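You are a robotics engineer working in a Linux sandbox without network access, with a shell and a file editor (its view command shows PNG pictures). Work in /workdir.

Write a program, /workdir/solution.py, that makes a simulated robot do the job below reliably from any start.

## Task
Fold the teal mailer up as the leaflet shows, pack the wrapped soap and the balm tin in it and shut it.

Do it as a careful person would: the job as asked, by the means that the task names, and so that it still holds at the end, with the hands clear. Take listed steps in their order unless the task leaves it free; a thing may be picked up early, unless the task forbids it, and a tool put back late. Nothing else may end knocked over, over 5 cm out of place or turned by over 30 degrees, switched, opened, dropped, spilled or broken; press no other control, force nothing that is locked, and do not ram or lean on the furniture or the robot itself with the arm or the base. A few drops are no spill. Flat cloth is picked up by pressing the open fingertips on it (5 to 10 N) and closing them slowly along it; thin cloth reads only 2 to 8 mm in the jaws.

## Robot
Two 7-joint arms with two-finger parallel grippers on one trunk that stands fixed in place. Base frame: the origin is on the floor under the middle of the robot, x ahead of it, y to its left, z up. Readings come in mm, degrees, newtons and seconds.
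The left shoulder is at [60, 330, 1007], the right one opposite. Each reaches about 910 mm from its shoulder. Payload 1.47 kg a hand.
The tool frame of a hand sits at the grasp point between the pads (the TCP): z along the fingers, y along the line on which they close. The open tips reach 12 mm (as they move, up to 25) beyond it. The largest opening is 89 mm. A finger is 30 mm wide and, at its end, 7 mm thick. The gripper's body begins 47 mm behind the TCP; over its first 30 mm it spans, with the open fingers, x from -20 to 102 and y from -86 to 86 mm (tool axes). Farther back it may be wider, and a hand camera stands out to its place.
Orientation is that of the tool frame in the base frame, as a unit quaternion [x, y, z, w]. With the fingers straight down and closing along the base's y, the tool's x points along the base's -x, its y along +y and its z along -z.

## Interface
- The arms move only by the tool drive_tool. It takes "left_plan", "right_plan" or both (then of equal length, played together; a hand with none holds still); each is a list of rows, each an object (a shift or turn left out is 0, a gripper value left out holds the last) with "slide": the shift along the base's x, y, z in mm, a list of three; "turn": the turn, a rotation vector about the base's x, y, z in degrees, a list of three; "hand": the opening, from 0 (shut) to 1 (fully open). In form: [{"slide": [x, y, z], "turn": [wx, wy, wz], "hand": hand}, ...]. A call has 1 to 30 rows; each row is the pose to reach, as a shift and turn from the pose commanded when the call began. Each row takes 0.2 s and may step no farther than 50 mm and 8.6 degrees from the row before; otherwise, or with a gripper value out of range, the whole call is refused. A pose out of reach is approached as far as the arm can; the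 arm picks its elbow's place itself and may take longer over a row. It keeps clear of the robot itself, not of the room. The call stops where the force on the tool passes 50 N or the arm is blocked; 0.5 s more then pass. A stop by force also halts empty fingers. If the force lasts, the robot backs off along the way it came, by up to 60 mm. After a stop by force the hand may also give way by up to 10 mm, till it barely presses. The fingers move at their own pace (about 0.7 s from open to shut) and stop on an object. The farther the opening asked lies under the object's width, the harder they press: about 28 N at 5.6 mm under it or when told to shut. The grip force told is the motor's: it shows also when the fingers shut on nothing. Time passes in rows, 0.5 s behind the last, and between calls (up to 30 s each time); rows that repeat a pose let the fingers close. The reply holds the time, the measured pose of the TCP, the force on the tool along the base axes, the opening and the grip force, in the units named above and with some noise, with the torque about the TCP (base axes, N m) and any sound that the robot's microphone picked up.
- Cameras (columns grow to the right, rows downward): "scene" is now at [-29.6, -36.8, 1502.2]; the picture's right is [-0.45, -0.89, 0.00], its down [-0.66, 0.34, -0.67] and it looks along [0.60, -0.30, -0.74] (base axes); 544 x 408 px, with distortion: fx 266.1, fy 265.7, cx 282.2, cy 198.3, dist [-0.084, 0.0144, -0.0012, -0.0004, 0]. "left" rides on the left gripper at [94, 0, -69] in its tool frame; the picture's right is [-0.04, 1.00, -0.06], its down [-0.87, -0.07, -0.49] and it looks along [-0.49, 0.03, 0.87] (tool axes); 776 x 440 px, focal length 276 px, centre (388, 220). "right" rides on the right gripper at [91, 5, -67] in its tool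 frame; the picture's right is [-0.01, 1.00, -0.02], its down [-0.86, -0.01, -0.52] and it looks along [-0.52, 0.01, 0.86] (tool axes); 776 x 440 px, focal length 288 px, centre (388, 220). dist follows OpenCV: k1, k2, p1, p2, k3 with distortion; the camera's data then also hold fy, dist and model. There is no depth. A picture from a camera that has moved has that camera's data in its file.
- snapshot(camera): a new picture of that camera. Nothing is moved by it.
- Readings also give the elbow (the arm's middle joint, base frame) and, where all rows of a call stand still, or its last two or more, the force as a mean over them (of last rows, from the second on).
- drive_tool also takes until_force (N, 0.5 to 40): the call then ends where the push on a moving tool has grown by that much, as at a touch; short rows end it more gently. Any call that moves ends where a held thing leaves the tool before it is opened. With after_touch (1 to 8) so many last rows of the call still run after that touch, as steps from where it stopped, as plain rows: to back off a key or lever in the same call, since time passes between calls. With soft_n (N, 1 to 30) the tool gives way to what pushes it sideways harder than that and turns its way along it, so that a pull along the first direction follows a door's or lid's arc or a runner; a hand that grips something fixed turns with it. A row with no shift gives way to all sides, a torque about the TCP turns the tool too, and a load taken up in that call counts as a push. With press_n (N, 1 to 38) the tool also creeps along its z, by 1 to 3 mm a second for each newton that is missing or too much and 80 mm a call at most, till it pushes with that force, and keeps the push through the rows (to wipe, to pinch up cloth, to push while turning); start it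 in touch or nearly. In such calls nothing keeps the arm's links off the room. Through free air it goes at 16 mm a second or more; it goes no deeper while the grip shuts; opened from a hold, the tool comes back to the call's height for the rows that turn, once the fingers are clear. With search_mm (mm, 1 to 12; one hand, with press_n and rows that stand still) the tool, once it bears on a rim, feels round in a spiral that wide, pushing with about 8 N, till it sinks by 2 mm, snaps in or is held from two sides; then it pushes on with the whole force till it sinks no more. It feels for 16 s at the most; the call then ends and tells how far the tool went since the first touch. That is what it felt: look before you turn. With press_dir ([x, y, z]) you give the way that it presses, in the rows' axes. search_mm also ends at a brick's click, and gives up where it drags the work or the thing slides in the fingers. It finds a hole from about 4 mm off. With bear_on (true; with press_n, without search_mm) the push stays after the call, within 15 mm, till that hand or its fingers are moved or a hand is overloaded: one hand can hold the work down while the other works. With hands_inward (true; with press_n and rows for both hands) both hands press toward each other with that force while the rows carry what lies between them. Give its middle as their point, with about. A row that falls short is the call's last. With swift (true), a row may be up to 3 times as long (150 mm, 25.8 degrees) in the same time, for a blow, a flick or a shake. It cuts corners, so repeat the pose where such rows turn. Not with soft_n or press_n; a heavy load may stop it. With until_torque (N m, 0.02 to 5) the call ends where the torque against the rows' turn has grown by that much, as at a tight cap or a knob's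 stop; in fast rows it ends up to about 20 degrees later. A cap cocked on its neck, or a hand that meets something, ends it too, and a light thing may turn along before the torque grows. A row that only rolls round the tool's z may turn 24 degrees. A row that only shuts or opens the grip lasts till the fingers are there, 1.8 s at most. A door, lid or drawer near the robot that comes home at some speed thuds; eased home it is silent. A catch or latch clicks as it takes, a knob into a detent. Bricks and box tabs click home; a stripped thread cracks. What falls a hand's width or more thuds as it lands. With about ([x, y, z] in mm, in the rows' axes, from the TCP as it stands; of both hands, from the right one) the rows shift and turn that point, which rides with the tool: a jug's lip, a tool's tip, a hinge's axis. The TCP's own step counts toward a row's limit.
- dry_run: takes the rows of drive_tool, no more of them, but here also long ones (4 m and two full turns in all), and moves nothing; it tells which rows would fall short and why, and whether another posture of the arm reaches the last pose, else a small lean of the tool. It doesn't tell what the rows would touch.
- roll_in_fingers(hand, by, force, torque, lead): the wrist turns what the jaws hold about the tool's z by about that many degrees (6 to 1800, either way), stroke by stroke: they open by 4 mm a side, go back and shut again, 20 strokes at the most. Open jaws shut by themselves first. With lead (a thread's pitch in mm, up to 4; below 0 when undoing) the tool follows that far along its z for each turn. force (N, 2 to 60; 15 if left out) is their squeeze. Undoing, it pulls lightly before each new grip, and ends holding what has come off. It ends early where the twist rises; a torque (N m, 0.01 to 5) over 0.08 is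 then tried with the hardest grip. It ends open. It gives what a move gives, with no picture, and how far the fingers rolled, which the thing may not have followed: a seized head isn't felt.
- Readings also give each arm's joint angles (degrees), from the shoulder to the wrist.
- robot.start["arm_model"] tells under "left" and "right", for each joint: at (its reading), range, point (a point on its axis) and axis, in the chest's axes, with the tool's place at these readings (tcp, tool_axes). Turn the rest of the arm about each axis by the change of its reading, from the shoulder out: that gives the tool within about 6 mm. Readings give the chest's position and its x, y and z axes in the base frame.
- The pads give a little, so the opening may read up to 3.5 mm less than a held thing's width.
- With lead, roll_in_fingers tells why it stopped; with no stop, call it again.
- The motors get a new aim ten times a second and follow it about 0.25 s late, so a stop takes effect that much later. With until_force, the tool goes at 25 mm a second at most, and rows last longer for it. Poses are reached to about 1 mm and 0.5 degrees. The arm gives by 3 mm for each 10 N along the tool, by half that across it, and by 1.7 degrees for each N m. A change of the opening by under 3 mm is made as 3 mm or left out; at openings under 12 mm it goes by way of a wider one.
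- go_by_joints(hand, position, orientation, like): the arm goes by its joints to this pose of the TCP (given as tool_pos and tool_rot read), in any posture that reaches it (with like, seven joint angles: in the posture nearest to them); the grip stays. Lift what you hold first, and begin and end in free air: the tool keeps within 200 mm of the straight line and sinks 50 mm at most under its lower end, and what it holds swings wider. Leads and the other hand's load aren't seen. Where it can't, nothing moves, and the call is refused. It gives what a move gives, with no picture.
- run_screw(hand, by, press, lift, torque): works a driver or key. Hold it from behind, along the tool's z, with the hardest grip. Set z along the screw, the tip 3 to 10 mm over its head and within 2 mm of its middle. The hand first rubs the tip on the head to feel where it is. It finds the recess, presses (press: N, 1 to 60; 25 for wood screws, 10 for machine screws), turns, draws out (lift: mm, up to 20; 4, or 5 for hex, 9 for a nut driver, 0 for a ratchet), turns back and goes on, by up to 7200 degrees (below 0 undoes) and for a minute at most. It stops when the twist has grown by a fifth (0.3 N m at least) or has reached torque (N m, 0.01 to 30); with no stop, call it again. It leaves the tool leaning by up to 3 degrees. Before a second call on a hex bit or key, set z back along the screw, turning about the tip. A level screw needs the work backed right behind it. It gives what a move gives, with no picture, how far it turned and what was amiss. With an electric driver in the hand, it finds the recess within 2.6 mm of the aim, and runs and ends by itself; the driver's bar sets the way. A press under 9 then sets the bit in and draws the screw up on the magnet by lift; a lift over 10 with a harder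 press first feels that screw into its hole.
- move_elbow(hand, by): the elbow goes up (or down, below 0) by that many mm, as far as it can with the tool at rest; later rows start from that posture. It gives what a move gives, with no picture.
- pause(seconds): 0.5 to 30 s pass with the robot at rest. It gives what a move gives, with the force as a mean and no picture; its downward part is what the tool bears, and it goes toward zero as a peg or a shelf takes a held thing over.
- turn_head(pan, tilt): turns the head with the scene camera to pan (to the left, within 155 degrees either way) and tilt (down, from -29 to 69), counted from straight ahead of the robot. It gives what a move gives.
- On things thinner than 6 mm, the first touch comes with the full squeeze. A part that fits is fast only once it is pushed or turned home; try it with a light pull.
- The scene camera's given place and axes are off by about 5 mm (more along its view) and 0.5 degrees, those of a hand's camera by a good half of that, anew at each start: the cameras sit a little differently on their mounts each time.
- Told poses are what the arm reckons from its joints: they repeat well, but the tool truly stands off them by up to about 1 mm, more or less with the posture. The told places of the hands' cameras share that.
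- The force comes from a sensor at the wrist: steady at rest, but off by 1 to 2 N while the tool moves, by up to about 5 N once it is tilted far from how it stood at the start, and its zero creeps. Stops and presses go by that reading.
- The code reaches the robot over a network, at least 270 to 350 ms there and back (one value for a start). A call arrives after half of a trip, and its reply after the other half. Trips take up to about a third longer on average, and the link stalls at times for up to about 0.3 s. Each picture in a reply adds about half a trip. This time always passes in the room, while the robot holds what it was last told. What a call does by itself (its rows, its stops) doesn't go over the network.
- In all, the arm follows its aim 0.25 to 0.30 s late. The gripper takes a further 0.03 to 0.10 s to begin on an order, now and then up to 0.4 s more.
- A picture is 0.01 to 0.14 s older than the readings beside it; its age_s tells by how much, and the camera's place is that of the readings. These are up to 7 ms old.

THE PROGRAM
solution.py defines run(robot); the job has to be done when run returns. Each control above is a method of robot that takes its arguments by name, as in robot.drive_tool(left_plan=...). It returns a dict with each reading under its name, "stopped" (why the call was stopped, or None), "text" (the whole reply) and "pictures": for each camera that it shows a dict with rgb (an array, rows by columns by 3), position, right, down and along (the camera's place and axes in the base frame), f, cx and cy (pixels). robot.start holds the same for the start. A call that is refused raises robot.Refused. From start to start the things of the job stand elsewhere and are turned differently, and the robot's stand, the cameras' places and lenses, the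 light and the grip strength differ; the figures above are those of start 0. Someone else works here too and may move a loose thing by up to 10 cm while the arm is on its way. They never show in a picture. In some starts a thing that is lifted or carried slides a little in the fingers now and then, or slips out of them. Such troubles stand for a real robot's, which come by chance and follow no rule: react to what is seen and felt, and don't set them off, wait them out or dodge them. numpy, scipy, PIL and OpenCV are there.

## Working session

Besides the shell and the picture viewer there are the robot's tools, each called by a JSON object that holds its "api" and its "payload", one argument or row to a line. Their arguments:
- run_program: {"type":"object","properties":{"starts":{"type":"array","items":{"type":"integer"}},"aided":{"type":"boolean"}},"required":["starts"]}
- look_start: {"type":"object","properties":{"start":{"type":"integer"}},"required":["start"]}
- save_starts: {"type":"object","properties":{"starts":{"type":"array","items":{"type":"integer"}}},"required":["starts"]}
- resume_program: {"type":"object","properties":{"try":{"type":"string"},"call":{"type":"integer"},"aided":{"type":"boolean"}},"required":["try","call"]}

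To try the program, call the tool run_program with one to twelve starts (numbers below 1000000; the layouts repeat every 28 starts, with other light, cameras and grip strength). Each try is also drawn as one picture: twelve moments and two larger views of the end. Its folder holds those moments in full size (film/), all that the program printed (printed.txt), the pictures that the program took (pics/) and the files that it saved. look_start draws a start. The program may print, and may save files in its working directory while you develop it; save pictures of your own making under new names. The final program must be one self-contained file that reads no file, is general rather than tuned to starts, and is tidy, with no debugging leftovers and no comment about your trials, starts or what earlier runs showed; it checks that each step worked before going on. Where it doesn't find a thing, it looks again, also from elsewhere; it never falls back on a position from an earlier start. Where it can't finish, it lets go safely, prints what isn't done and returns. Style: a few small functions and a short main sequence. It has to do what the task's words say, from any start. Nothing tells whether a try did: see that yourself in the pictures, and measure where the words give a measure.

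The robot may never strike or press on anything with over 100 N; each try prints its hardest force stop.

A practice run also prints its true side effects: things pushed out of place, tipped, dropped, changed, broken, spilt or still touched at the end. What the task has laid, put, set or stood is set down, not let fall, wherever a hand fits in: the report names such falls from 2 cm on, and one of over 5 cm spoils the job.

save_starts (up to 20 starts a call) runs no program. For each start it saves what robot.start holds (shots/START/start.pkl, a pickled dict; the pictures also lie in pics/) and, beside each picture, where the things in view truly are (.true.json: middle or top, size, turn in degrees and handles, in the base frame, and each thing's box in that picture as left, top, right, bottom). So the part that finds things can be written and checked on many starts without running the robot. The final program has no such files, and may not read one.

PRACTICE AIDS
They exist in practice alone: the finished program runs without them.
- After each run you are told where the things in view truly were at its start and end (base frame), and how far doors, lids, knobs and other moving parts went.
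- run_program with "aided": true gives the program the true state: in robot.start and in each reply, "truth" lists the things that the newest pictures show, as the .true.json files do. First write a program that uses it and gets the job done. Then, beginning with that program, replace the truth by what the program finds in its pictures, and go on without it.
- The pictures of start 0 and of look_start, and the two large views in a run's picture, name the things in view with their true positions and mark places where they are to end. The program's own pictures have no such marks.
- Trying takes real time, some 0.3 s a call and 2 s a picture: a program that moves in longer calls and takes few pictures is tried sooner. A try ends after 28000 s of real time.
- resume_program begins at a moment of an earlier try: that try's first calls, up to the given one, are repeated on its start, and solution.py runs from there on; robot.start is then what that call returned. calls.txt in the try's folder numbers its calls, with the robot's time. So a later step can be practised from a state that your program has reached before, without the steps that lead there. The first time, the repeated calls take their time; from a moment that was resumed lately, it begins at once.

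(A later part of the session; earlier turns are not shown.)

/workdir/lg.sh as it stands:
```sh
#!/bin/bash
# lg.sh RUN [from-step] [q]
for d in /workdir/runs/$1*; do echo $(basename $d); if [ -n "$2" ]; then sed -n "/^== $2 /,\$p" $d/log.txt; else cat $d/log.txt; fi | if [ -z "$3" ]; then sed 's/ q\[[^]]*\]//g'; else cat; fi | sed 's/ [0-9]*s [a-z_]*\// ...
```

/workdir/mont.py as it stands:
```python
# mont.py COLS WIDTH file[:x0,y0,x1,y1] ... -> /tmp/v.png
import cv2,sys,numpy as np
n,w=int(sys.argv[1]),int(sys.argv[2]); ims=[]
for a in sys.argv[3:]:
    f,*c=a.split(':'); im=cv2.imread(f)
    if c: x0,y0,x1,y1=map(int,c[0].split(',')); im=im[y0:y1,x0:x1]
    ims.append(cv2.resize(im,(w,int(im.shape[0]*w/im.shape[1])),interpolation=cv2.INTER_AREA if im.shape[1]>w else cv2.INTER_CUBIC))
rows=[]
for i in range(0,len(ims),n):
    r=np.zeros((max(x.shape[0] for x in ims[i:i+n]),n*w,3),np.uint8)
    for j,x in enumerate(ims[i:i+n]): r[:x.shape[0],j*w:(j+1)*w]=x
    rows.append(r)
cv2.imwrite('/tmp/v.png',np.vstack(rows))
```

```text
truly, parts that move: teal mailer tuck flap turns from 90 (shut) to 0 (open) degrees: -0 at the start, -0 to 126.9 on the way, 88.1 at the end; teal mailer right front ear turns from 90 (shut) to 0 (open) degrees: -0 at the start, -5.4 to 135.5 on the way, 89.5 at the end; teal mailer front wall turns from 90 (shut) to 0 (open) degrees: 0 at the start, 0 to 137.4 on the way, 89.5 at the end; teal mailer right lid wing turns from 90 (shut) to 0 (open) degrees: 0 at the start, -1.5 to 129.3 on the way, 89 at the end; teal mailer lid turns from 90 (shut) to 0 (open) degrees: -0 at the start, -2.9 to 91.5 on the way, 91.5 at the end; teal mailer right outer wall turns from 90 (shut) to 0 (open) degrees: -0 at the start, -0 to 93.2 on the way, 89.5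 at the end; teal mailer right wall top turns from 90 (shut) to 0 (open) degrees: -0 at the start, -0 to 99.5 on the way, 89 at the end; teal mailer right inner wall turns from 90 (shut) to 0 (open) degrees: -0 at the start, -0 to 108.5 on the way, 90.3 at the end
The mailer is folded, packed and shut.

start 104: the program ran to its end; ended at 1183 s after 510 calls; force stops 0; side effects: none; picture: runs/089_start104/film.png
truly, at the start (base frame, mm): teal mailer middle [468.0, -221.0, 737.0], turned 14.0 degrees; wrapped soap middle [392.0, -458.0, 746.0], turned 18.0 degrees; teal mailer inside top [467.0, -218.0, 739.0], turned 14.0 degrees; balm tin middle [500.0, -425.0, 746.0], turned -59.0 degrees; teal mailer lid middle [427.0, -56.0, 737.0], turned to -0.0 degrees (shut 90.0, open 0.0); teal mailer tuck flap middle [407.0, 22.0, 737.0], turned to -0.0 degrees (shut 90.0, open 0.0); teal mailer left lid wing middle [326.0, -81.0, 737.0], turned to 0.0 degrees (shut 90.0, open 0.0); teal mailer left front ear middle [378.0, -332.0, 737.0], turned to -0.0 degrees (shut 90.0, open 0.0); teal mailer back wall middle [447.0, -138.0, 737.0], turned to -0.0 degrees (shut 90.0, open 0.0); teal mailer left back ear middle [336.0, -168.0, 737.0], turned to 0.0 degrees (shut 90.0, open 0.0); teal mailer right lid wing middle [527.0, -30.0, 737.0], turned to 0.0 degrees (shut 90.0, open 0.0); scrap tin middle [405.0, 129.0, 751.0], turned -63.0 degrees; teal mailer front wall middle [489.0, -305.0, 737.0], turned to 0.0 degrees (shut 90.0, open 0.0); teal mailer right back ear middle [559.0, -111.0, 737.0], turned to 0.0 degrees (shut 90.0, open 0.0); teal mailer left wall top middle [317.0, -260.0, 737.0], turned to -0.0 degrees (shut 90.0, open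 0.0); teal mailer left outer wall middle [349.0, -252.0, 737.0], turned to -0.0 degrees (shut 90.0, open 0.0)
truly, at the end (base frame, mm): teal mailer right wall top middle [535.0, -245.0, 796.0], turned to 91.6 degrees (shut 90.0, open 0.0); teal mailer left wall top middle [572.0, -68.0, 796.0], turned to 92.7 degrees (shut 90.0, open 0.0); teal mailer right outer wall middle [534.0, -248.0, 767.0], turned to 89.5 degrees (shut 90.0, open 0.0); teal mailer right lid wing middle [537.0, -237.0, 772.0], turned to 89.0 degrees (shut 90.0, open 0.0); teal mailer left outer wall middle [572.0, -65.0, 767.0], turned to 89.5 degrees (shut 90.0, open 0.0); teal mailer left lid wing middle [571.0, -76.0, 773.0], turned to 89.0 degrees (shut 90.0, open 0.0); teal mailer right inner wall middle [536.0, -241.0, 767.0], turned to 87.7 degrees (shut 90.0, open 0.0); teal mailer left inner wall middle [571.0, -72.0, 767.0], turned to 86.6 degrees (shut 90.0, open 0.0); teal mailer lid middle [554.0, -157.0, 794.0], turned to 91.5 degrees (shut 90.0, open 0.0); teal mailer front wall middle [498.0, -145.0, 767.0], turned to 89.5 degrees (shut 90.0, open 0.0); teal mailer back wall middle [608.0, -168.0, 767.0], turned to 90.9 degrees (shut 90.0, open 0.0); scrap tin middle [405.0, 129.0, 751.0], turned -63.0 degrees; knurled top nut middle [480.0, 350.0, 873.0], turned -92.0 degrees; chrome handle middle [447.0, 351.0, 856.0], turned -92.0 degrees; chrome dome middle [480.0, 350.0, 829.0], turned -92.0 degrees; leaflet middle [858.0, -168.0, 869.0], turned -87.0 degrees
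truly, parts that move: teal mailer lid turns from 90 (shut) to 0 (open) degrees: -0 at the start, -5.4 to 91.5 on the way, 91.5 at the end; teal mailer tuck flap turns from 90 (shut) to 0 (open) degrees: -0 at the start, -0 to 124.5 on the way, 88.1 at the end; teal mailer left lid wing turns from 90 (shut) to 0 (open) degrees: 0 at the start, 0 to 131.1 on the way, 89 at the end; teal mailer left front ear turns from 90 (shut) to 0 (open) degrees: -0 at the start, -6 to 136 on the way, 89.5 at the end; teal mailer back wall turns from 90 (shut) to 0 (open) degrees: -0 at the start, -0 to 92.4 on the way, 90.9 at the end; teal mailer left back ear turns from 90 (shut) to 0 (open) degrees: 0 at the start, -5.1 to 134.4 on the way, 89.6 at the end; teal mailer right lid wing turns from 90 (shut) to 0 (open) degrees: 0 at the start, -1.6 to 129.5 on the way, 89 at the end; teal mailer front wall turns from 90 (shut) to 0 (open) degrees: 0 at the start, 0 to 137.7 on the way, 89.5 at the end
The mailer is folded, packed and shut.

start 105: the program ran to its end; ended at 1135 s after 481 calls; force stops 0; side effects: none; picture: runs/089_start105/film.png
truly, at the start (base frame, mm): teal mailer middle [562.0, 138.0, 735.0], turned -34.0 degrees; wrapped soap middle [809.0, -56.0, 743.0], turned 170.0 degrees; teal mailer inside top [564.0, 141.0, 737.0], turned -34.0 degrees; balm tin middle [606.0, -74.0, 742.0], turned -16.0 degrees; teal mailer left back ear middle [515.0, 273.0, 735.0], turned to 0.0 degrees (shut 90.0, open 0.0); teal mailer back wall middle [611.0, 209.0, 735.0], turned to -0.0 degrees (shut 90.0, open 0.0); teal mailer left outer wall middle [460.0, 207.0, 735.0], turned to -0.0 degrees (shut 90.0, open 0.0); teal mailer left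 lid wing middle [573.0, 338.0, 735.0], turned to 0.0 degrees (shut 90.0, open 0.0); teal mailer lid middle [658.0, 279.0, 735.0], turned to -0.0 degrees (shut 90.0, open 0.0); teal mailer left wall top middle [433.0, 225.0, 735.0], turned to 0.0 degrees (shut 90.0, open 0.0); teal mailer left inner wall middle [406.0, 244.0, 735.0], turned to 0.0 degrees (shut 90.0, open 0.0); teal mailer left front ear middle [420.0, 132.0, 735.0], turned to -0.0 degrees (shut 90.0, open 0.0); teal mailer front wall middle [514.0, 67.0, 735.0], turned to 0.0 degrees (shut 90.0, open 0.0); teal mailer right back ear middle [705.0, 144.0, 735.0], turned to 0.0 degrees (shut 90.0, open 0.0); teal mailer tuck flap middle [703.0, 346.0, 735.0], turned to -0.0 degrees (shut 90.0, open 0.0); teal mailer right lid wing middle [744.0, 222.0, 735.0], turned to 0.0 degrees (shut 90.0, open 0.0)
truly, at the end (base frame, mm): teal mailer left wall top middle [591.0, 221.0, 794.0], turned to 88.3 degrees (shut 90.0, open 0.0); teal mailer right wall top middle [620.0, 43.0, 794.0], turned to 92.0 degrees (shut 90.0, open 0.0); teal mailer left outer wall middle [590.0, 224.0, 765.0], turned to 89.5 degrees (shut 90.0, open 0.0); teal mailer left lid wing middle [593.0, 213.0, 770.0], turned to 89.0 degrees (shut 90.0, open 0.0); teal mailer right outer wall middle [620.0, 39.0, 765.0], turned to 89.5 degrees (shut 90.0, open 0.0); teal mailer right lid wing middle [619.0, 50.0, 770.0], turned to 89.0 degrees (shut 90.0, open 0.0); teal mailer lid middle [606.0, 132.0, 792.0], turned to 91.5 degrees (shut 90.0, open 0.0); teal mailer front wall middle [549.0, 123.0, 765.0], turned to 89.5 degrees (shut 90.0, open 0.0); teal mailer back wall middle [661.0, 141.0, 765.0], turned to 90.9 degrees (shut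 90.0, open 0.0); scrap tin middle [407.0, 440.0, 748.0], turned -82.0 degrees; knurled top nut middle [307.0, 606.0, 870.0], turned -57.0 degrees; chrome handle middle [280.0, 588.0, 854.0], turned -57.0 degrees; chrome dome middle [307.0, 606.0, 827.0], turned -57.0 degrees; leaflet middle [937.0, 356.0, 866.0], turned -55.0 degrees
truly, parts that move: teal mailer left back ear turns from 90 (shut) to 0 (open) degrees: 0 at the start, -5.7 to 131.6 on the way, 89.5 at the end; teal mailer back wall turns from 90 (shut) to 0 (open) degrees: -0 at the start, -0 to 92.1 on the way, 90.9 at the end; teal mailer left outer wall turns from 90 (shut) to 0 (open) degrees: -0 at the start, -0 to 94.8 on the way, 89.5 at the end; teal mailer left lid wing turns from 90 (shut) to 0 (open) degrees: 0 at the start, -1.1 to 130.1 on the way, 89 at the end; teal mailer lid turns from 90 (shut) to 0 (open) degrees: -0 at the start, -5.2 to 91.5 on the way, 91.5 at the end; teal mailer left wall top turns from 90 (shut) to 0 (open) degrees: 0 at the start, 0 to 99.4 on the way, 88.3 at the end; teal mailer left inner wall turns from 90 (shut) to 0 (open) degrees: 0 at the start, 0 to 108.5 on the way, 91 at the end; teal mailer left front ear turns from 90 (shut) to 0 (open) degrees: -0 at the start, -5.5 to 136.4 on the way, 89.5 at the end
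The mailer is folded, packed and shut.

start 106: the program ran to its end; ended at 861 s after 349 calls; force stops 6, the hardest at 76 N; side effects: gift box right side is still touched; gift box right roll is still touched; gift box right inner is still touched; picture: runs/089_start106/film.png
truly, at the start (base frame, mm): teal mailer middle [427.0, -111.0, 751.0], turned -50.0 degrees; wrapped soap middle [523.0, -420.0, 759.0], turned 179.0 degrees; teal mailer inside top [430.0, -108.0, 752.0], turned -50.0 degrees; balm tin middle [398.0, -471.0, 758.0], turned -79.0 degrees; teal mailer left outer wall middle [347.0, -17.0, 751.0], turned to -0.0 degrees (shut 90.0, open 0.0); teal mailer right front ear middle [437.0, -253.0, 751.0], turned to -0.0 degrees (shut 90.0, open 0.0); teal mailer left wall top middle [326.0, 8.0, 751.0], turned to 0.0 degrees (shut 90.0, open 0.0); teal mailer left back ear middle [417.0, 32.0, 751.0], turned to 0.0 degrees (shut 90.0, open 0.0); teal mailer left front ear middle [288.0, -78.0, 751.0], turned to -0.0 degrees (shut 90.0, open 0.0); teal mailer back wall middle [493.0, -55.0, 751.0], turned to -0.0 degrees (shut 90.0, open 0.0); teal mailer front wall middle [362.0, -166.0, 751.0], turned to 0.0 degrees (shut 90.0, open 0.0); teal mailer left inner wall middle [305.0, 33.0, 751.0], turned to 0.0 degrees (shut 90.0, open 0.0); teal mailer left lid wing middle [491.0, 79.0, 751.0], turned to 0.0 degrees (shut 90.0, open 0.0); teal mailer lid middle [557.0, 0.0, 751.0], turned to -0.0 degrees (shut 90.0, open 0.0); teal mailer right outer wall middle [507.0, -204.0, 751.0], turned to -0.0 degrees (shut 90.0, open 0.0); teal mailer right inner wall middle [549.0, -254.0, 751.0], turned to 0.0 degrees (shut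 90.0, open 0.0)
truly, at the end (base frame, mm): teal mailer middle [661.0, -48.0, 819.0], turned -83.0 degrees; wrapped soap middle [523.0, -420.0, 759.0], turned 179.0 degrees; teal mailer inside top [665.0, -47.0, 819.0], turned -83.0 degrees; balm tin middle [398.0, -471.0, 758.0], turned -79.0 degrees; teal mailer right wall top middle [692.0, -96.0, 916.0], turned to -28.7 degrees (shut 90.0, open 0.0); teal mailer right inner wall middle [684.0, -86.0, 894.0], turned to 156.1 degrees (shut 90.0, open 0.0); teal mailer right front ear middle [648.0, -105.0, 901.0], turned to 89.8 degrees (shut 90.0, open 0.0); teal mailer right outer wall middle [680.0, -112.0, 890.0], turned to 90.3 degrees (shut 90.0, open 0.0); teal mailer right lid wing middle [772.0, -83.0, 939.0], turned to 1.3 degrees (shut 90.0, open 0.0); teal mailer front wall middle [616.0, -27.0, 862.0], turned to 85.2 degrees (shut 90.0, open 0.0); teal mailer lid middle [762.0, 4.0, 885.0], turned to 0.2 degrees (shut 90.0, open 0.0); teal mailer back wall middle [726.0, -38.0, 822.0], turned to 85.2 degrees (shut 90.0, open 0.0); leaflet middle [814.0, -68.0, 882.0], turned -89.0 degrees; teal mailer tuck flap middle [795.0, 45.0, 946.0], turned to 0.0 degrees (shut 90.0, open 0.0); teal mailer left inner wall middle [663.0, 126.0, 773.0], turned to -0.6 degrees (shut 90.0, open 0.0); teal mailer left front ear middle [630.0, 52.0, 805.0], turned to 78.4 degrees (shut 90.0, open 0.0)
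truly, parts that move: teal mailer left outer wall turns from 90 (shut) to 0 (open) degrees: -0 at the start, -0 to 94.4 on the way, 34.8 at the end; teal mailer right front ear turns from 90 (shut) to 0 (open) degrees: -0 at the start, -4.5 to 135.3 on the way, 89.8 at the end; teal mailer left wall top turns from 90 (shut) to 0 (open) degrees: 0 at the start, -0.7 to 14.4 on the way, -0.7 at the end; teal mailer left back ear turns from 90 (shut) to 0 (open) degrees: 0 at the start, -5.5 to 132.5 on the way, 77.7 at the end; teal mailer left front ear turns from 90 (shut) to 0 (open) degrees: -0 at the start, -4.5 to 135.8 on the way, 78.4 at the end; teal mailer back wall turns from 90 (shut) to 0 (open) degrees: -0 at the start, -0 to 91.1 on the way, 85.2 at the end; teal mailer front wall turns from 90 (shut) to 0 (open) degrees: 0 at the start, 0 to 136.9 on the way, 85.2 at the end; teal mailer left inner wall turns from 90 (shut) to 0 (open) degrees: 0 at the start, -0.6 to 12 on the way, -0.6 at the end
lock_side: the inner wall does not lie against the ears
lock_side: the inner wall does not lie against the ears
lock_side: the mailer is not where or how it should be
stopped in row 3 (left hand): the force on the tool passed its limit at 59 N (the readings are from after the stop); the commanded pose is now the measured one
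stopped in row 3 (left hand): the force on the tool passed its limit at 60 N (the readings are from after the stop); the commanded pose is now the measured one
lock_side: stopped in row 3 (left hand): the force on the tool passed its limit at 76 N (the readings are from after the stop); the commanded pose is now the measured one
stopped in row 3 (left hand): the force on the tool passed its limit at 61 N (the readings are from after the stop); the commanded pose is now the measured one
Not done: could not lock the right inner wall, so the mailer is not packed and shut.

start 107: the program ran to its end; ended at 1126 s after 484 calls; force stops 0; side effects: none; picture: runs/089_start107/film.png
truly, at the start (base frame, mm): teal mailer middle [533.0, -110.0, 734.0], turned -33.0 degrees; wrapped soap middle [417.0, -313.0, 743.0], turned -116.0 degrees; teal mailer inside top [535.0, -107.0, 735.0], turned -33.0 degrees; balm tin middle [486.0, -447.0, 741.0], turned 10.0 degrees; teal mailer left back ear middle [482.0, 23.0, 734.0], turned to 0.0 degrees (shut 90.0, open 0.0); teal mailer left lid wing middle [539.0, 90.0, 734.0], turned to 0.0 degrees (shut 90.0, open 0.0); teal mailer back wall middle [580.0, -38.0, 734.0], turned to -0.0 degrees (shut 90.0, open 0.0); teal mailer left outer wall middle [429.0, -44.0, 734.0], turned to -0.0 degrees (shut 90.0, open 0.0); teal mailer lid middle [625.0, 33.0, 734.0], turned to -0.0 degrees (shut 90.0, open 0.0); teal mailer left wall top middle [402.0, -26.0, 734.0], turned to 0.0 degrees (shut 90.0, open 0.0); teal mailer left inner wall middle [375.0, -8.0, 734.0], turned to 0.0 degrees (shut 90.0, open 0.0); scrap tin middle [457.0, 189.0, 746.0], turned -63.0 degrees; teal mailer tuck flap middle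 [669.0, 101.0, 734.0], turned to -0.0 degrees (shut 90.0, open 0.0); teal mailer left front ear middle [390.0, -119.0, 734.0], turned to -0.0 degrees (shut 90.0, open 0.0); teal mailer right back ear middle [675.0, -102.0, 734.0], turned to 0.0 degrees (shut 90.0, open 0.0); knurled top nut middle [526.0, 323.0, 869.0], turned -96.0 degrees
truly, at the end (base frame, mm): teal mailer right wall top middle [517.0, -196.0, 793.0], turned to 87.2 degrees (shut 90.0, open 0.0); teal mailer left wall top middle [548.0, -18.0, 793.0], turned to 89.5 degrees (shut 90.0, open 0.0); teal mailer right outer wall middle [516.0, -199.0, 764.0], turned to 89.5 degrees (shut 90.0, open 0.0); teal mailer right lid wing middle [519.0, -188.0, 769.0], turned to 89.0 degrees (shut 90.0, open 0.0); teal mailer left outer wall middle [549.0, -15.0, 764.0], turned to 89.5 degrees (shut 90.0, open 0.0); teal mailer left lid wing middle [548.0, -26.0, 769.0], turned to 89.0 degrees (shut 90.0, open 0.0); teal mailer lid middle [533.0, -107.0, 791.0], turned to 91.5 degrees (shut 90.0, open 0.0); scrap tin middle [457.0, 189.0, 746.0], turned -63.0 degrees; teal mailer front wall middle [477.0, -97.0, 763.0], turned to 89.4 degrees (shut 90.0, open 0.0); teal mailer back wall middle [588.0, -117.0, 764.0], turned to 90.9 degrees (shut 90.0, open 0.0); knurled top nut middle [526.0, 323.0, 869.0], turned -96.0 degrees; chrome handle middle [494.0, 327.0, 852.0], turned -96.0 degrees; chrome dome middle [526.0, 323.0, 826.0], turned -96.0 degrees; worn cartridge middle [470.0, 479.0, 779.0], turned -56.0 degrees
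truly, parts that move: teal mailer left back ear turns from 90 (shut) to 0 (open) degrees: 0 at the start, -5.3 to 132.8 on the way, 89.5 at the end; teal mailer left lid wing turns from 90 (shut) to 0 (open) degrees: 0 at the start, 0 to 131.7 on the way, 89 at the end; teal mailer back wall turns from 90 (shut) to 0 (open) degrees: -0 at the start, -0 to 91.3 on the way, 90.9 at the end; teal mailer left outer wall turns from 90 (shut) to 0 (open) degrees: -0 at the start, -0.1 to 94.5 on the way, 89.5 at the end; teal mailer lid turns from 90 (shut) to 0 (open) degrees: -0 at the start, -6.8 to 91.5 on the way, 91.5 at the end; teal mailer left wall top turns from 90 (shut) to 0 (open) degrees: 0 at the start, -0.4 to 99.1 on the way, 89.5 at the end; teal mailer left inner wall turns from 90 (shut) to 0 (open) degrees: 0 at the start, 0 to 108.3 on the way, 89.8 at the end; teal mailer tuck flap turns from 90 (shut) to 0 (open) degrees: -0 at the start, -0 to 127.6 on the way, 88.1 at the end
The mailer is folded, packed and shut.

start 108: the program ran to its end; ended at 1130 s after 496 calls; force stops 0; side effects: none; picture: runs/089_start108/film.png
truly, at the start (base frame, mm): teal mailer middle [580.0, -227.0, 743.0], turned -16.0 degrees; wrapped soap middle [601.0, -432.0, 751.0], turned -109.0 degrees; teal mailer inside top [582.0, -223.0, 745.0], turned -16.0 degrees; balm tin middle [719.0, -472.0, 752.0], turned -134.0 degrees; teal mailer left lid wing middle [528.0, -34.0, 743.0], turned to 0.0 degrees (shut 90.0, open 0.0); teal mailer front wall middle [557.0, -309.0, 743.0], turned to 0.0 degrees (shut 90.0, open 0.0); teal mailer left front ear middle [447.0, -276.0, 743.0], turned to -0.0 degrees (shut 90.0, open 0.0);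 teal mailer left back ear middle [494.0, -114.0, 743.0], turned to 0.0 degrees (shut 90.0, open 0.0); scrap tin middle [460.0, 144.0, 756.0], turned -82.0 degrees; knurled top nut middle [435.0, 320.0, 879.0], turned -77.0 degrees; teal mailer lid middle [628.0, -63.0, 743.0], turned to -0.0 degrees (shut 90.0, open 0.0); chrome handle middle [404.0, 313.0, 862.0], turned -77.0 degrees; teal mailer right front ear middle [667.0, -340.0, 743.0], turned to -0.0 degrees (shut 90.0, open 0.0); teal mailer tuck flap middle [650.0, 14.0, 743.0], turned to -0.0 degrees (shut 90.0, open 0.0); teal mailer left inner wall middle [400.0, -175.0, 743.0], turned to 0.0 degrees (shut 90.0, open 0.0); teal mailer left wall top middle [431.0, -184.0, 743.0], turned to 0.0 degrees (shut 90.0, open 0.0)
truly, at the end (base frame, mm): teal mailer right wall top middle [547.0, -244.0, 802.0], turned to 91.5 degrees (shut 90.0, open 0.0); teal mailer left wall top middle [586.0, -68.0, 802.0], turned to 92.2 degrees (shut 90.0, open 0.0); teal mailer right outer wall middle [546.0, -247.0, 773.0], turned to 89.5 degrees (shut 90.0, open 0.0); teal mailer right lid wing middle [549.0, -236.0, 778.0], turned to 89.0 degrees (shut 90.0, open 0.0); teal mailer left outer wall middle [587.0, -65.0, 773.0], turned to 89.5 degrees (shut 90.0, open 0.0); teal mailer left lid wing middle [585.0, -76.0, 779.0], turned to 89.0 degrees (shut 90.0, open 0.0); teal mailer lid middle [567.0, -156.0, 800.0], turned to 91.5 degrees (shut 90.0, open 0.0); teal mailer front wall middle [511.0, -144.0, 773.0], turned to 89.4 degrees (shut 90.0, open 0.0); teal mailer tuck flap middle [514.0, -144.0, 772.0], turned to 88.1 degrees (shut 90.0, open 0.0); scrap tin middle [460.0, 144.0, 756.0], turned -82.0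 degrees; teal mailer back wall middle [621.0, -168.0, 773.0], turned to 90.9 degrees (shut 90.0, open 0.0); knurled top nut middle [435.0, 320.0, 879.0], turned -77.0 degrees; chrome handle middle [404.0, 313.0, 862.0], turned -77.0 degrees; chrome dome middle [435.0, 320.0, 835.0], turned -77.0 degrees; leaflet middle [917.0, -166.0, 875.0], turned -80.0 degrees
truly, parts that move: teal mailer left lid wing turns from 90 (shut) to 0 (open) degrees: 0 at the start, 0 to 132.9 on the way, 89 at the end; teal mailer front wall turns from 90 (shut) to 0 (open) degrees: 0 at the start, 0 to 137.7 on the way, 89.4 at the end; teal mailer left front ear turns from 90 (shut) to 0 (open) degrees: -0 at the start, -6 to 138.2 on the way, 89.5 at the end; teal mailer left back ear turns from 90 (shut) to 0 (open) degrees: 0 at the start, -3.7 to 133.7 on the way, 89.5 at the end; teal mailer lid turns from 90 (shut) to 0 (open) degrees: -0 at the start, -3.9 to 91.5 on the way, 91.5 at the end; teal mailer right front ear turns from 90 (shut) to 0 (open) degrees: -0 at the start, -6 to 132.3 on the way, 89.5 at the end; teal mailer tuck flap turns from 90 (shut) to 0 (open) degrees: -0 at the start, -0 to 122 on the way, 88.1 at the end; teal mailer left inner wall turns from 90 (shut) to 0 (open) degrees: 0 at the start, 0 to 108.8 on the way, 87.1 at the end
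The mailer is folded, packed and shut.

start 109: the program ran to its end; ended at 1215 s after 535 calls; force stops 0; side effects: none; picture: runs/089_start109/film.png
truly, at the start (base frame, mm): teal mailer middle [426.0, -178.0, 734.0], turned -9.0 degrees; wrapped soap middle [329.0, -422.0, 742.0], turned -90.0 degrees; teal mailer inside top [427.0, -174.0, 736.0], turned -9.0 degrees; balm tin middle [429.0, -355.0, 742.0], turned 171.0 degrees; teal mailer lid middle [454.0, -9.0, 734.0], turned to -0.0 degrees (shut 90.0, open 0.0); teal mailer tuck flap middle [468.0, 70.0, 734.0], turned to -0.0 degrees (shut 90.0, open 0.0); teal mailer back wall middle [441.0, -93.0, 734.0], turned to -0.0 degrees (shut 90.0, open 0.0); teal mailer right lid wing middle [557.0, -26.0, 734.0], turned to 0.0 degrees (shut 90.0, open 0.0); teal mailer left lid wing middle [352.0, 8.0, 734.0], turned to 0.0 degrees (shut 90.0, open 0.0); teal mailer right back ear middle [554.0, -113.0, 734.0], turned to 0.0 degrees (shut 90.0, open 0.0); teal mailer left back ear middle [327.0, -75.0, 734.0], turned to 0.0 degrees (shut 90.0, open 0.0); teal mailer front wall middle [412.0, -262.0, 734.0], turned to 0.0 degrees (shut 90.0, open 0.0); scrap tin middle [444.0, 173.0, 747.0], turned -113.0 degrees; teal mailer left front ear middle [299.0, -242.0, 734.0], turned to -0.0 degrees (shut 90.0, open 0.0); teal mailer right outer wall middle [548.0, -198.0, 734.0], turned to -0.0 degrees (shut 90.0, open 0.0); knurled top nut middle [487.0, 332.0, 870.0], turned -97.0 degrees
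truly, at the end (base frame, mm): teal mailer right wall top middle [522.0, -210.0, 794.0], turned to 89.3 degrees (shut 90.0, open 0.0); teal mailer left wall top middle [560.0, -34.0, 793.0], turned to 91.2 degrees (shut 90.0, open 0.0); teal mailer right outer wall middle [521.0, -214.0, 764.0], turned to 89.5 degrees (shut 90.0, open 0.0); teal mailer right lid wing middle [524.0, -203.0, 769.0], turned to 89.0 degrees (shut 90.0, open 0.0); teal mailer left outer wall middle [560.0, -31.0, 764.0], turned to 89.5 degrees (shut 90.0, open 0.0); teal mailer left lid wing middle [559.0, -42.0, 770.0], turned to 89.0 degrees (shut 90.0, open 0.0); teal mailer right inner wall middle [522.0, -207.0, 765.0], turned to 90.0 degrees (shut 90.0, open 0.0); teal mailer left inner wall middle [559.0, -38.0, 764.0], turned to 88.1 degrees (shut 90.0, open 0.0); teal mailer lid middle [541.0, -122.0, 791.0], turned to 91.5 degrees (shut 90.0, open 0.0); scrap tin middle [444.0, 173.0, 747.0], turned -113.0 degrees; teal mailer front wall middle [485.0, -110.0, 764.0], turned to 89.4 degrees (shut 90.0, open 0.0); teal mailer back wall middle [595.0, -134.0, 764.0], turned to 90.9 degrees (shut 90.0, open 0.0); knurled top nut middle [487.0, 332.0, 870.0], turned -97.0 degrees; chrome handle middle [454.0, 336.0, 853.0], turned -97.0 degrees; chrome dome middle [487.0, 332.0, 826.0], turned -97.0 degrees; leaflet middle [807.0, -229.0, 866.0], turned -94.0 degrees
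truly, parts that move: teal mailer lid turns from 90 (shut) to 0 (open) degrees: -0 at the start, -5.7 to 91.5 on the way, 91.5 at the end; teal mailer tuck flap turns from 90 (shut) to 0 (open) degrees: -0 at the start, -0 to 128.1 on the way, 88.1 at the end; teal mailer back wall turns from 90 (shut) to 0 (open) degrees: -0 at the start, -0 to 92.2 on the way, 90.9 at the end; teal mailer right lid wing turns from 90 (shut) to 0 (open) degrees: 0 at the start, -2.2 to 129.3 on the way, 89 at the end; teal mailer left lid wing turns from 90 (shut) to 0 (open) degrees: 0 at the start, 0 to 131.1 on the way, 89 at the end; teal mailer right back ear turns from 90 (shut) to 0 (open) degrees: 0 at the start, -5.2 to 128 on the way, 89.5 at the end; teal mailer left back ear turns from 90 (shut) to 0 (open) degrees: 0 at the start, -5.2 to 135.1 on the way, 89.5 at the end; teal mailer front wall turns from 90 (shut) to 0 (open) degrees: 0 at the start, 0 to 138.3 on the way, 89.4 at the end
pack: the right hand has no grip on the wrapped soap
The mailer is folded, packed and shut.

start 110: the program ran to its end; ended at 1140 s after 517 calls; force stops 0; side effects: none; picture: runs/089_start110/film.png
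truly, at the start (base frame, mm): teal mailer middle [423.0, -229.0, 751.0], turned -1.0 degrees; wrapped soap middle [461.0, -442.0, 758.0], turned -62.0 degrees; teal mailer inside top [423.0, -225.0, 752.0], turned -1.0 degrees; balm tin middle [312.0, -469.0, 759.0], turned 21.0 degrees; teal mailer lid middle [427.0, -59.0, 751.0], turned to -0.0 degrees (shut 90.0, open 0.0); teal mailer back wall middle [425.0, -143.0, 751.0], turned to -0.0 degrees (shut 90.0, open 0.0); teal mailer right lid wing middle [531.0, -60.0, 751.0], turned to 0.0 degrees (shut 90.0, open 0.0); teal mailer tuck flap middle [429.0, 22.0, 751.0], turned to -0.0 degrees (shut 90.0, open 0.0); teal mailer right back ear middle [540.0, -147.0, 751.0], turned to 0.0 degrees (shut 90.0, open 0.0); teal mailer left front ear middle [307.0, -311.0, 751.0], turned to -0.0 degrees (shut 90.0, open 0.0); teal mailer left lid wing middle [324.0, -55.0, 751.0], turned to 0.0 degrees (shut 90.0, open 0.0); teal mailer left back ear middle [310.0, -142.0, 751.0], turned to 0.0 degrees (shut 90.0, open 0.0); teal mailer right outer wall middle [546.0, -232.0, 751.0], turned to -0.0 degrees (shut 90.0, open 0.0); teal mailer front wall middle [421.0, -315.0, 751.0], turned to 0.0 degrees (shut 90.0, open 0.0); teal mailer right wall top middle [579.0, -233.0, 751.0], turned to 0.0 degrees (shut 90.0, open 0.0); teal mailer left wall top middle [267.0, -225.0, 751.0], turned to -0.0 degrees (shut 90.0, open 0.0)
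truly, at the end (base frame, mm): teal mailer right wall top middle [527.0, -200.0, 810.0], turned to 89.0 degrees (shut 90.0, open 0.0); teal mailer left wall top middle [557.0, -22.0, 810.0], turned to 88.4 degrees (shut 90.0, open 0.0); teal mailer right outer wall middle [526.0, -203.0, 781.0], turned to 89.5 degrees (shut 90.0, open 0.0); teal mailer right lid wing middle [529.0, -193.0, 786.0], turned to 89.0 degrees (shut 90.0, open 0.0); teal mailer left outer wall middle [558.0, -19.0, 781.0], turned to 89.5 degrees (shut 90.0, open 0.0); teal mailer left lid wing middle [557.0, -30.0, 786.0], turned to 89.0 degrees (shut 90.0, open 0.0); teal mailer left inner wall middle [557.0, -26.0, 781.0], turned to 90.9 degrees (shut 90.0, open 0.0); teal mailer lid middle [543.0, -111.0, 807.0], turned to 91.5 degrees (shut 90.0, open 0.0); teal mailer front wall middle [486.0, -102.0, 780.0], turned to 89.4 degrees (shut 90.0, open 0.0); teal mailer tuck flap middle [489.0, -102.0, 779.0], turned to 88.1 degrees (shut 90.0, open 0.0); scrap tin middle [410.0, 184.0, 763.0], turned -101.0 degrees; teal mailer back wall middle [597.0, -121.0, 780.0], turned to 90.9 degrees (shut 90.0, open 0.0); knurled top nut middle [407.0, 351.0, 886.0], turned -88.0 degrees; chrome dome middle [407.0, 351.0, 843.0], turned -88.0 degrees; chrome handle middle [374.0, 350.0, 869.0], turned -88.0 degrees; leaflet middle [823.0, -150.0, 882.0], turned -90.0 degrees
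truly, parts that move: teal mailer lid turns from 90 (shut) to 0 (open) degrees: -0 at the start, -2.9 to 91.5 on the way, 91.5 at the end; teal mailer back wall turns from 90 (shut) to 0 (open) degrees: -0 at the start, -0 to 91.8 on the way, 90.9 at the end; teal mailer right lid wing turns from 90 (shut) to 0 (open) degrees: 0 at the start, -1.2 to 131 on the way, 89 at the end; teal mailer tuck flap turns from 90 (shut) to 0 (open) degrees: -0 at the start, -0 to 121.6 on the way, 88.1 at the end; teal mailer right back ear turns from 90 (shut) to 0 (open) degrees: 0 at the start, -4.5 to 127.7 on the way, 89.5 at the end; teal mailer left front ear turns from 90 (shut) to 0 (open) degrees: -0 at the start, -5.6 to 136 on the way, 89.5 at the end; teal mailer left lid wing turns from 90 (shut) to 0 (open) degrees: 0 at the start, 0 to 129.7 on the way, 89 at the end; teal mailer left back ear turns from 90 (shut) to 0 (open) degrees: 0 at the start, -4.5 to 132.7 on the way, 89.5 at the end
pack: the wrapped soap is not where it was
The mailer is folded, packed and shut.
```

```bash
cd /workdir && cp solution.py dev/final_089.py; ls runs/089_start106/pics | grep png | tail -32 | tr '\n' ' '; sed -n '255,349p' runs/089_start106/calls.txt | cut -c1-150
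```

```text
230_right.png 231_left.png 240_scene.png 241_right.png 242_left.png 250_scene.png 251_right.png 252_left.png 258_scene.png 259_right.png 260_left.png 269_scene.png 270_right.png 271_left.png 281_scene.png 282_right.png 283_left.png 289_scene.png 290_right.png 310_scene.png 311_right.png 312_left.png 317_scene.png 318_right.png 338_scene.png 339_right.png 340_left.png 345_scene.png 346_right.png 376_scene.png 377_right.png 378_left.png 255 619.6 s snapshot
256 622.2 s drive_tool
257 629.1 s drive_tool
258 630.1 s drive_tool
259 635.5 s drive_tool
260 637.6 s drive_tool
261 642.2 s drive_tool
262 644.1 s drive_tool
263 645.7 s drive_tool
264 647.2 s drive_tool
265 649.4 s drive_tool
266 650.9 s drive_tool
267 653.1 s drive_tool
268 654.8 s drive_tool
269 656.4 s drive_tool
270 658.0 s drive_tool
271 659.1 s go_by_joints
272 660.8 s drive_tool
273 661.9 s go_by_joints
274 662.1 s snapshot
275 662.6 s snapshot
276 663.1 s snapshot
277 666.9 s drive_tool
278 669.8 s drive_tool
279 690.2 s drive_tool
280 692.1 s drive_tool
281 692.4 s snapshot
282 692.8 s snapshot
283 695.4 s drive_tool
284 699.8 s drive_tool
285 705.5 s drive_tool
286 707.9 s drive_tool
287 712.6 s drive_tool
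288 714.6 s drive_tool
289 718.0 s drive_tool
290 719.9 s drive_tool
291 721.5 s drive_tool
292 723.7 s drive_tool
293 725.3 s drive_tool
294 727.6 s drive_tool
295 729.2 s drive_tool
296 730.9 s drive_tool
297 732.5 s drive_tool
298 733.6 s go_by_joints
299 735.2 s drive_tool
300 736.3 s go_by_joints
301 736.6 s snapshot
302 737.1 s snapshot
303 737.6 s snapshot
304 741.6 s drive_tool
305 745.1 s drive_tool
306 765.1 s drive_tool
307 766.9 s drive_tool
308 767.2 s snapshot
309 767.6 s snapshot
310 770.5 s drive_tool
311 774.9 s drive_tool
312 780.5 s drive_tool
313 783.0 s drive_tool
314 787.6 s drive_tool
315 789.5 s drive_tool
316 792.9 s drive_tool
317 794.4 s drive_tool
318 799.0 s drive_tool
319 801.3 s drive_tool
320 802.9 s drive_tool
321 806.7 s drive_tool
322 808.7 s drive_tool
323 814.0 s drive_tool
324 819.4 s drive_tool
325 824.5 s drive_tool
326 826.5 s drive_tool
327 827.7 s drive_tool
328 830.0 s drive_tool
329 831.6 s drive_tool
330 833.1 s drive_tool
331 835.3 s drive_tool
332 837.0 s drive_tool
333 838.6 s drive_tool
334 840.2 s drive_tool
335 841.4 s go_by_joints
336 843.1 s drive_tool
337 844.3 s go_by_joints
338 844.6 s snapshot
339 845.1 s snapshot
340 845.5 s snapshot
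341 850.2 s drive_tool
342 851.6 s drive_tool
343 852.9 s drive_tool
344 854.5 s drive_tool
345 855.8 s drive_tool
346 857.0 s drive_tool
347 858.6 s drive_tool
348 859.9 s drive_tool
349 861.1 s drive_tool
```

View /workdir/runs/089_start106/film.png

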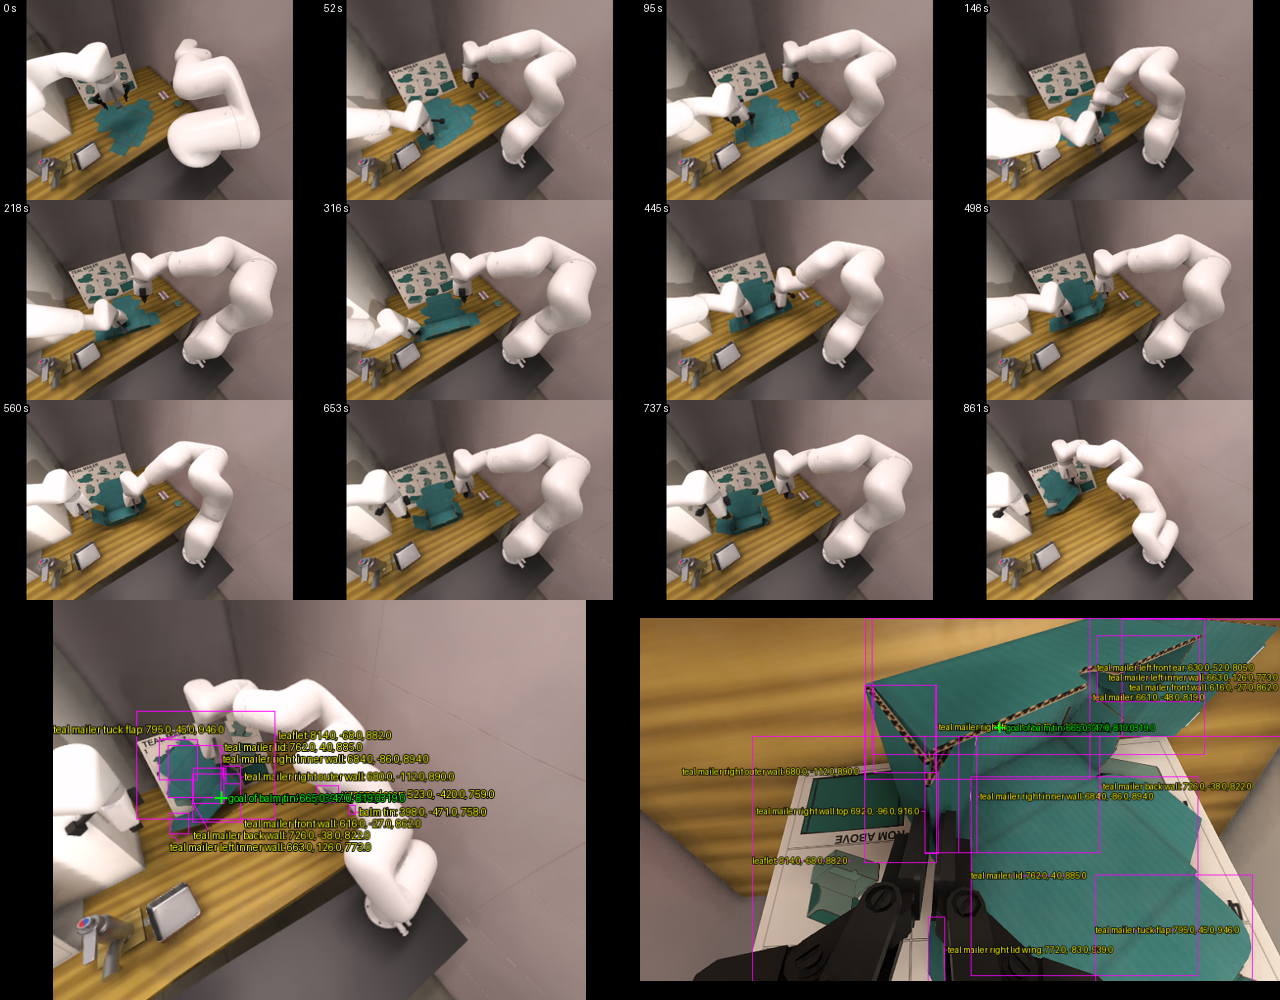

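```bash
cd /workdir && sed -n '236,256p' runs/089_start106/calls.txt | tr '\n' ';'; python3 mont.py 3 620 runs/089_start106/pics/{282_right,290_right,311_right,318_right,339_right,346_right}.png
```

```text
236 560.6 s snapshot;237 561.1 s snapshot;238 563.4 s drive_tool;239 567.5 s drive_tool;240 569.3 s drive_tool;241 571.0 s drive_tool;242 573.2 s drive_tool;243 574.9 s drive_tool;244 580.8 s go_by_joints;245 582.4 s drive_tool;246 583.5 s go_by_joints;247 583.8 s snapshot;248 584.2 s snapshot;249 584.7 s snapshot;250 588.1 s drive_tool;251 591.4 s drive_tool;252 616.5 s drive_tool;253 618.9 s drive_tool;254 619.1 s snapshot;255 619.6 s snapshot;256 622.2 s drive_tool;
```

View /tmp/v.png

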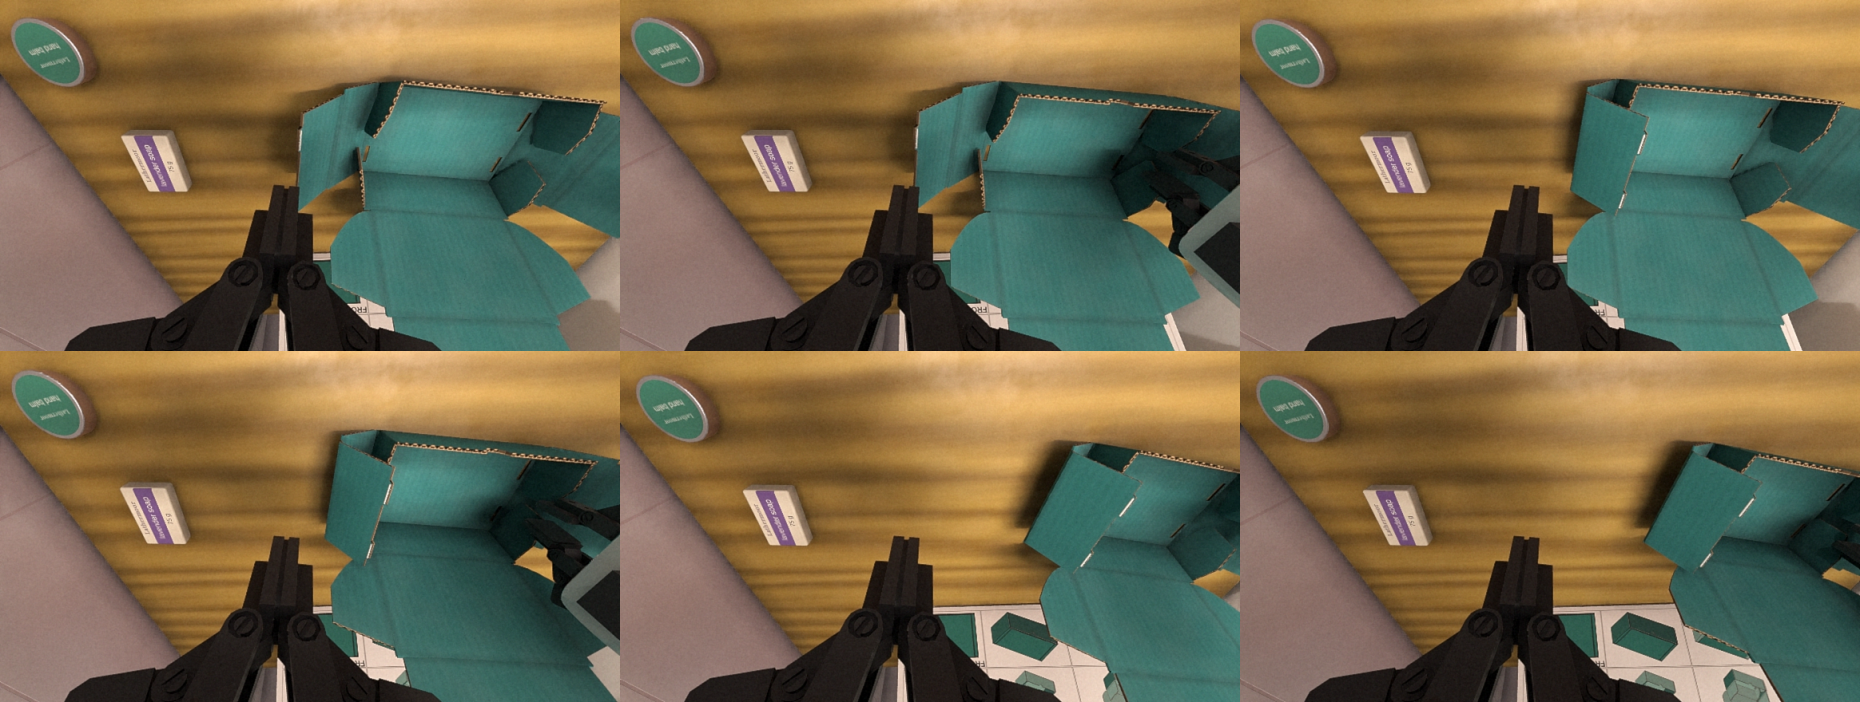

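```bash
cd /workdir && cat > dev/peek.py <<'E'
def run(robot):
    T = {}
    for cam in ('scene', 'left', 'right'):
        r = robot.snapshot(camera=cam); tr = r.get('truth') or []
        for t in (tr.get('things', []) if isinstance(tr, dict) else tr): T[t['name']] = t
    print(' '.join(f"{''.join(w[0] for w in n.split()[2:])}={t['now']:.0f}" for n, t in sorted(T.items()) if 'now' in t and n.startswith('teal')))
    print(T.get('teal mailer'))
    s = robot.start
    for k in s:
        if k.endswith(('tool_pos', 'ft_force', 'opening', 'angles')): print(k, s[k])
    print(s['stopped'])
E
cp dev/peek.py solution.py; ./lg.sh 088_start39 10 | head -32
```

```text
088_start39
== 10 lock the right inner wall call 223
#225 let_go:1011 r[89.6,2.3,-25.5] F[-0.1,-0.5,2.8] o3  D[0,2,-46] -0
#226 grip:694 r[89.4,1.3,19.6] F[-0.2,-0.3,0.0] o22 rbe=79 rfe=79 D[-1,2,1] -0
#230 swing:717 l[175.0,-29.9,172.0] F[-0.5,-0.5,-0.1] o0  D[-2,2,1] -0
#232 swing:717 r[175.0,-30.1,172.2] F[-0.3,-0.8,-0.2] o0  D[-2,2,1] -0
  look232 [472.0,-28.2,746.7,-93.2] lwt:10/1 liw:-6/1 c0.16 |  D[0,0,1] 0
#237 touch:699 l[99.0,-1.0,58.7] F[0.2,-0.3,0.8] o50  D[0,0,1] 0
#238 hold_upright:965 l[88.8,1.0,45.8] F[0.5,-2.1,10.8] o13 bw=91 fw=92 lbe=89 lfe=90 l=-5 D[0,0,1] 0
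#239 hold_upright:969 l[89.1,-0.1,47.3] F[-0.6,-0.7,5.0] o22 fw=90 D[0,0,1] 0
  look239 [471.9,-28.2,746.7,-93.2] fw:75/90 lfe:76/89 lbe:78/88 lwt:9/1 liw:-6/1 c0.05 | bw=89 fw=90 lbe=88 lfe=89 low=52 l=-4 rbe=74 rfe=76 row=45 rwt=5 D[0,0,1] 0
#242 stand_outer_wall:1197 r[242.5,-12.7,60.6] F[-0.4,-0.4,0.1] o0 H[0,-1,6] bw=88 l=-3 D[0,0,1] 0
#243 stand_outer_wall:1199 r[121.4,-15.3,105.0] F[0.1,-0.8,-0.1] o0 H[0,-1,6] rbe=88 rfe=88 row=79 D[0,-1,1] -1
#244 stand_outer_wall:1199 r[116.9,-15.0,105.3] F[0.1,-0.3,0.2] o0 H[0,-1,6]  D[0,-1,1] -1
#245 roll_inner_wall:1214 r[77.5,-12.3,66.5] F[0.1,-1.2,2.2] o45 H[0,-1,6] riw=12 row=90 rwt=75 D[0,-1,1] -1
#246 roll_inner_wall:1217 r[73.5,-11.6,45.4] F[-1.0,-1.5,3.0] o45 H[0,-1,6] riw=16 rwt=99 D[0,-1,1] -1
#247 rock_walls:976 l[89.5,-0.7,48.3] F[0.7,-1.4,6.0] o21  D[0,-1,1] -1
#248 roll_inner_wall:1219 r[79.9,-9.1,29.6] F[-1.6,0.1,2.6] o32 H[-1,-1,6] riw=46 D[1,0,1] 0
#249 roll_inner_wall:1221 r[89.5,-8.8,10.6] F[1.1,-2.4,6.2] o10 H[-1,-1,5] lfe=88 riw=109 rwt=72 D[0,0,1] 0
#250 roll_inner_wall:1225 r[88.8,-8.2,11.9] F[-0.4,-0.1,0.0] o12 H[-1,-1,6] riw=99 rwt=80 D[0,0,1] 0
#251 rock_walls:976 l[89.6,-0.8,47.9] F[-0.1,-1.6,6.5] o21 lbe=87 D[0,0,1] 0
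  !#251 roll_inner_wall/rock_walls:976 heard: click,click
#252 roll_inner_wall:1227 r[88.9,-13.3,74.6] F[-0.6,-0.5,-0.2] o26 H[-1,-1,6]  D[0,0,1] 0
#253 roll_inner_wall:1228 r[86.3,-13.2,69.9] F[-0.3,-0.3,0.4] o0 H[0,-1,6]  D[0,0,1] 0
#254 touch:699 r[86.2,-13.2,64.0] F[-0.1,-0.6,0.7] o0 H[0,0,2]  D[0,0,1] 0
#255 lock_side:1250 r[85.7,-13.0,63.6] F[0.3,-2.2,5.3] o0 H[0,-1,2]  D[0,0,1] 0
#256 lock_side:1254 r[84.9,-12.9,62.2] F[1.8,-5.4,15.2] o0 H[0,0,2] riw=89 rwt=91 D[0,0,1] 0
== 11 lock the left inner wall call 258
#263 swing:717 r[174.6,-30.0,172.4] F[-0.4,-0.3,0.0] o0  D[0,0,1] -1
#265 swing:717 l[175.1,-29.8,172.1] F[-0.4,-0.5,0.0] o0  D[0,0,1] -1
  look265 [473.2,-27.6,746.7,-94.0] lfe:76/87 lwt:11/1 c0.04 |  D[1,-1,1] -0
#270 swing:717 r[175.5,-29.7,171.5] F[-0.6,-0.5,0.0] o0  D[1,-1,1] -0
```

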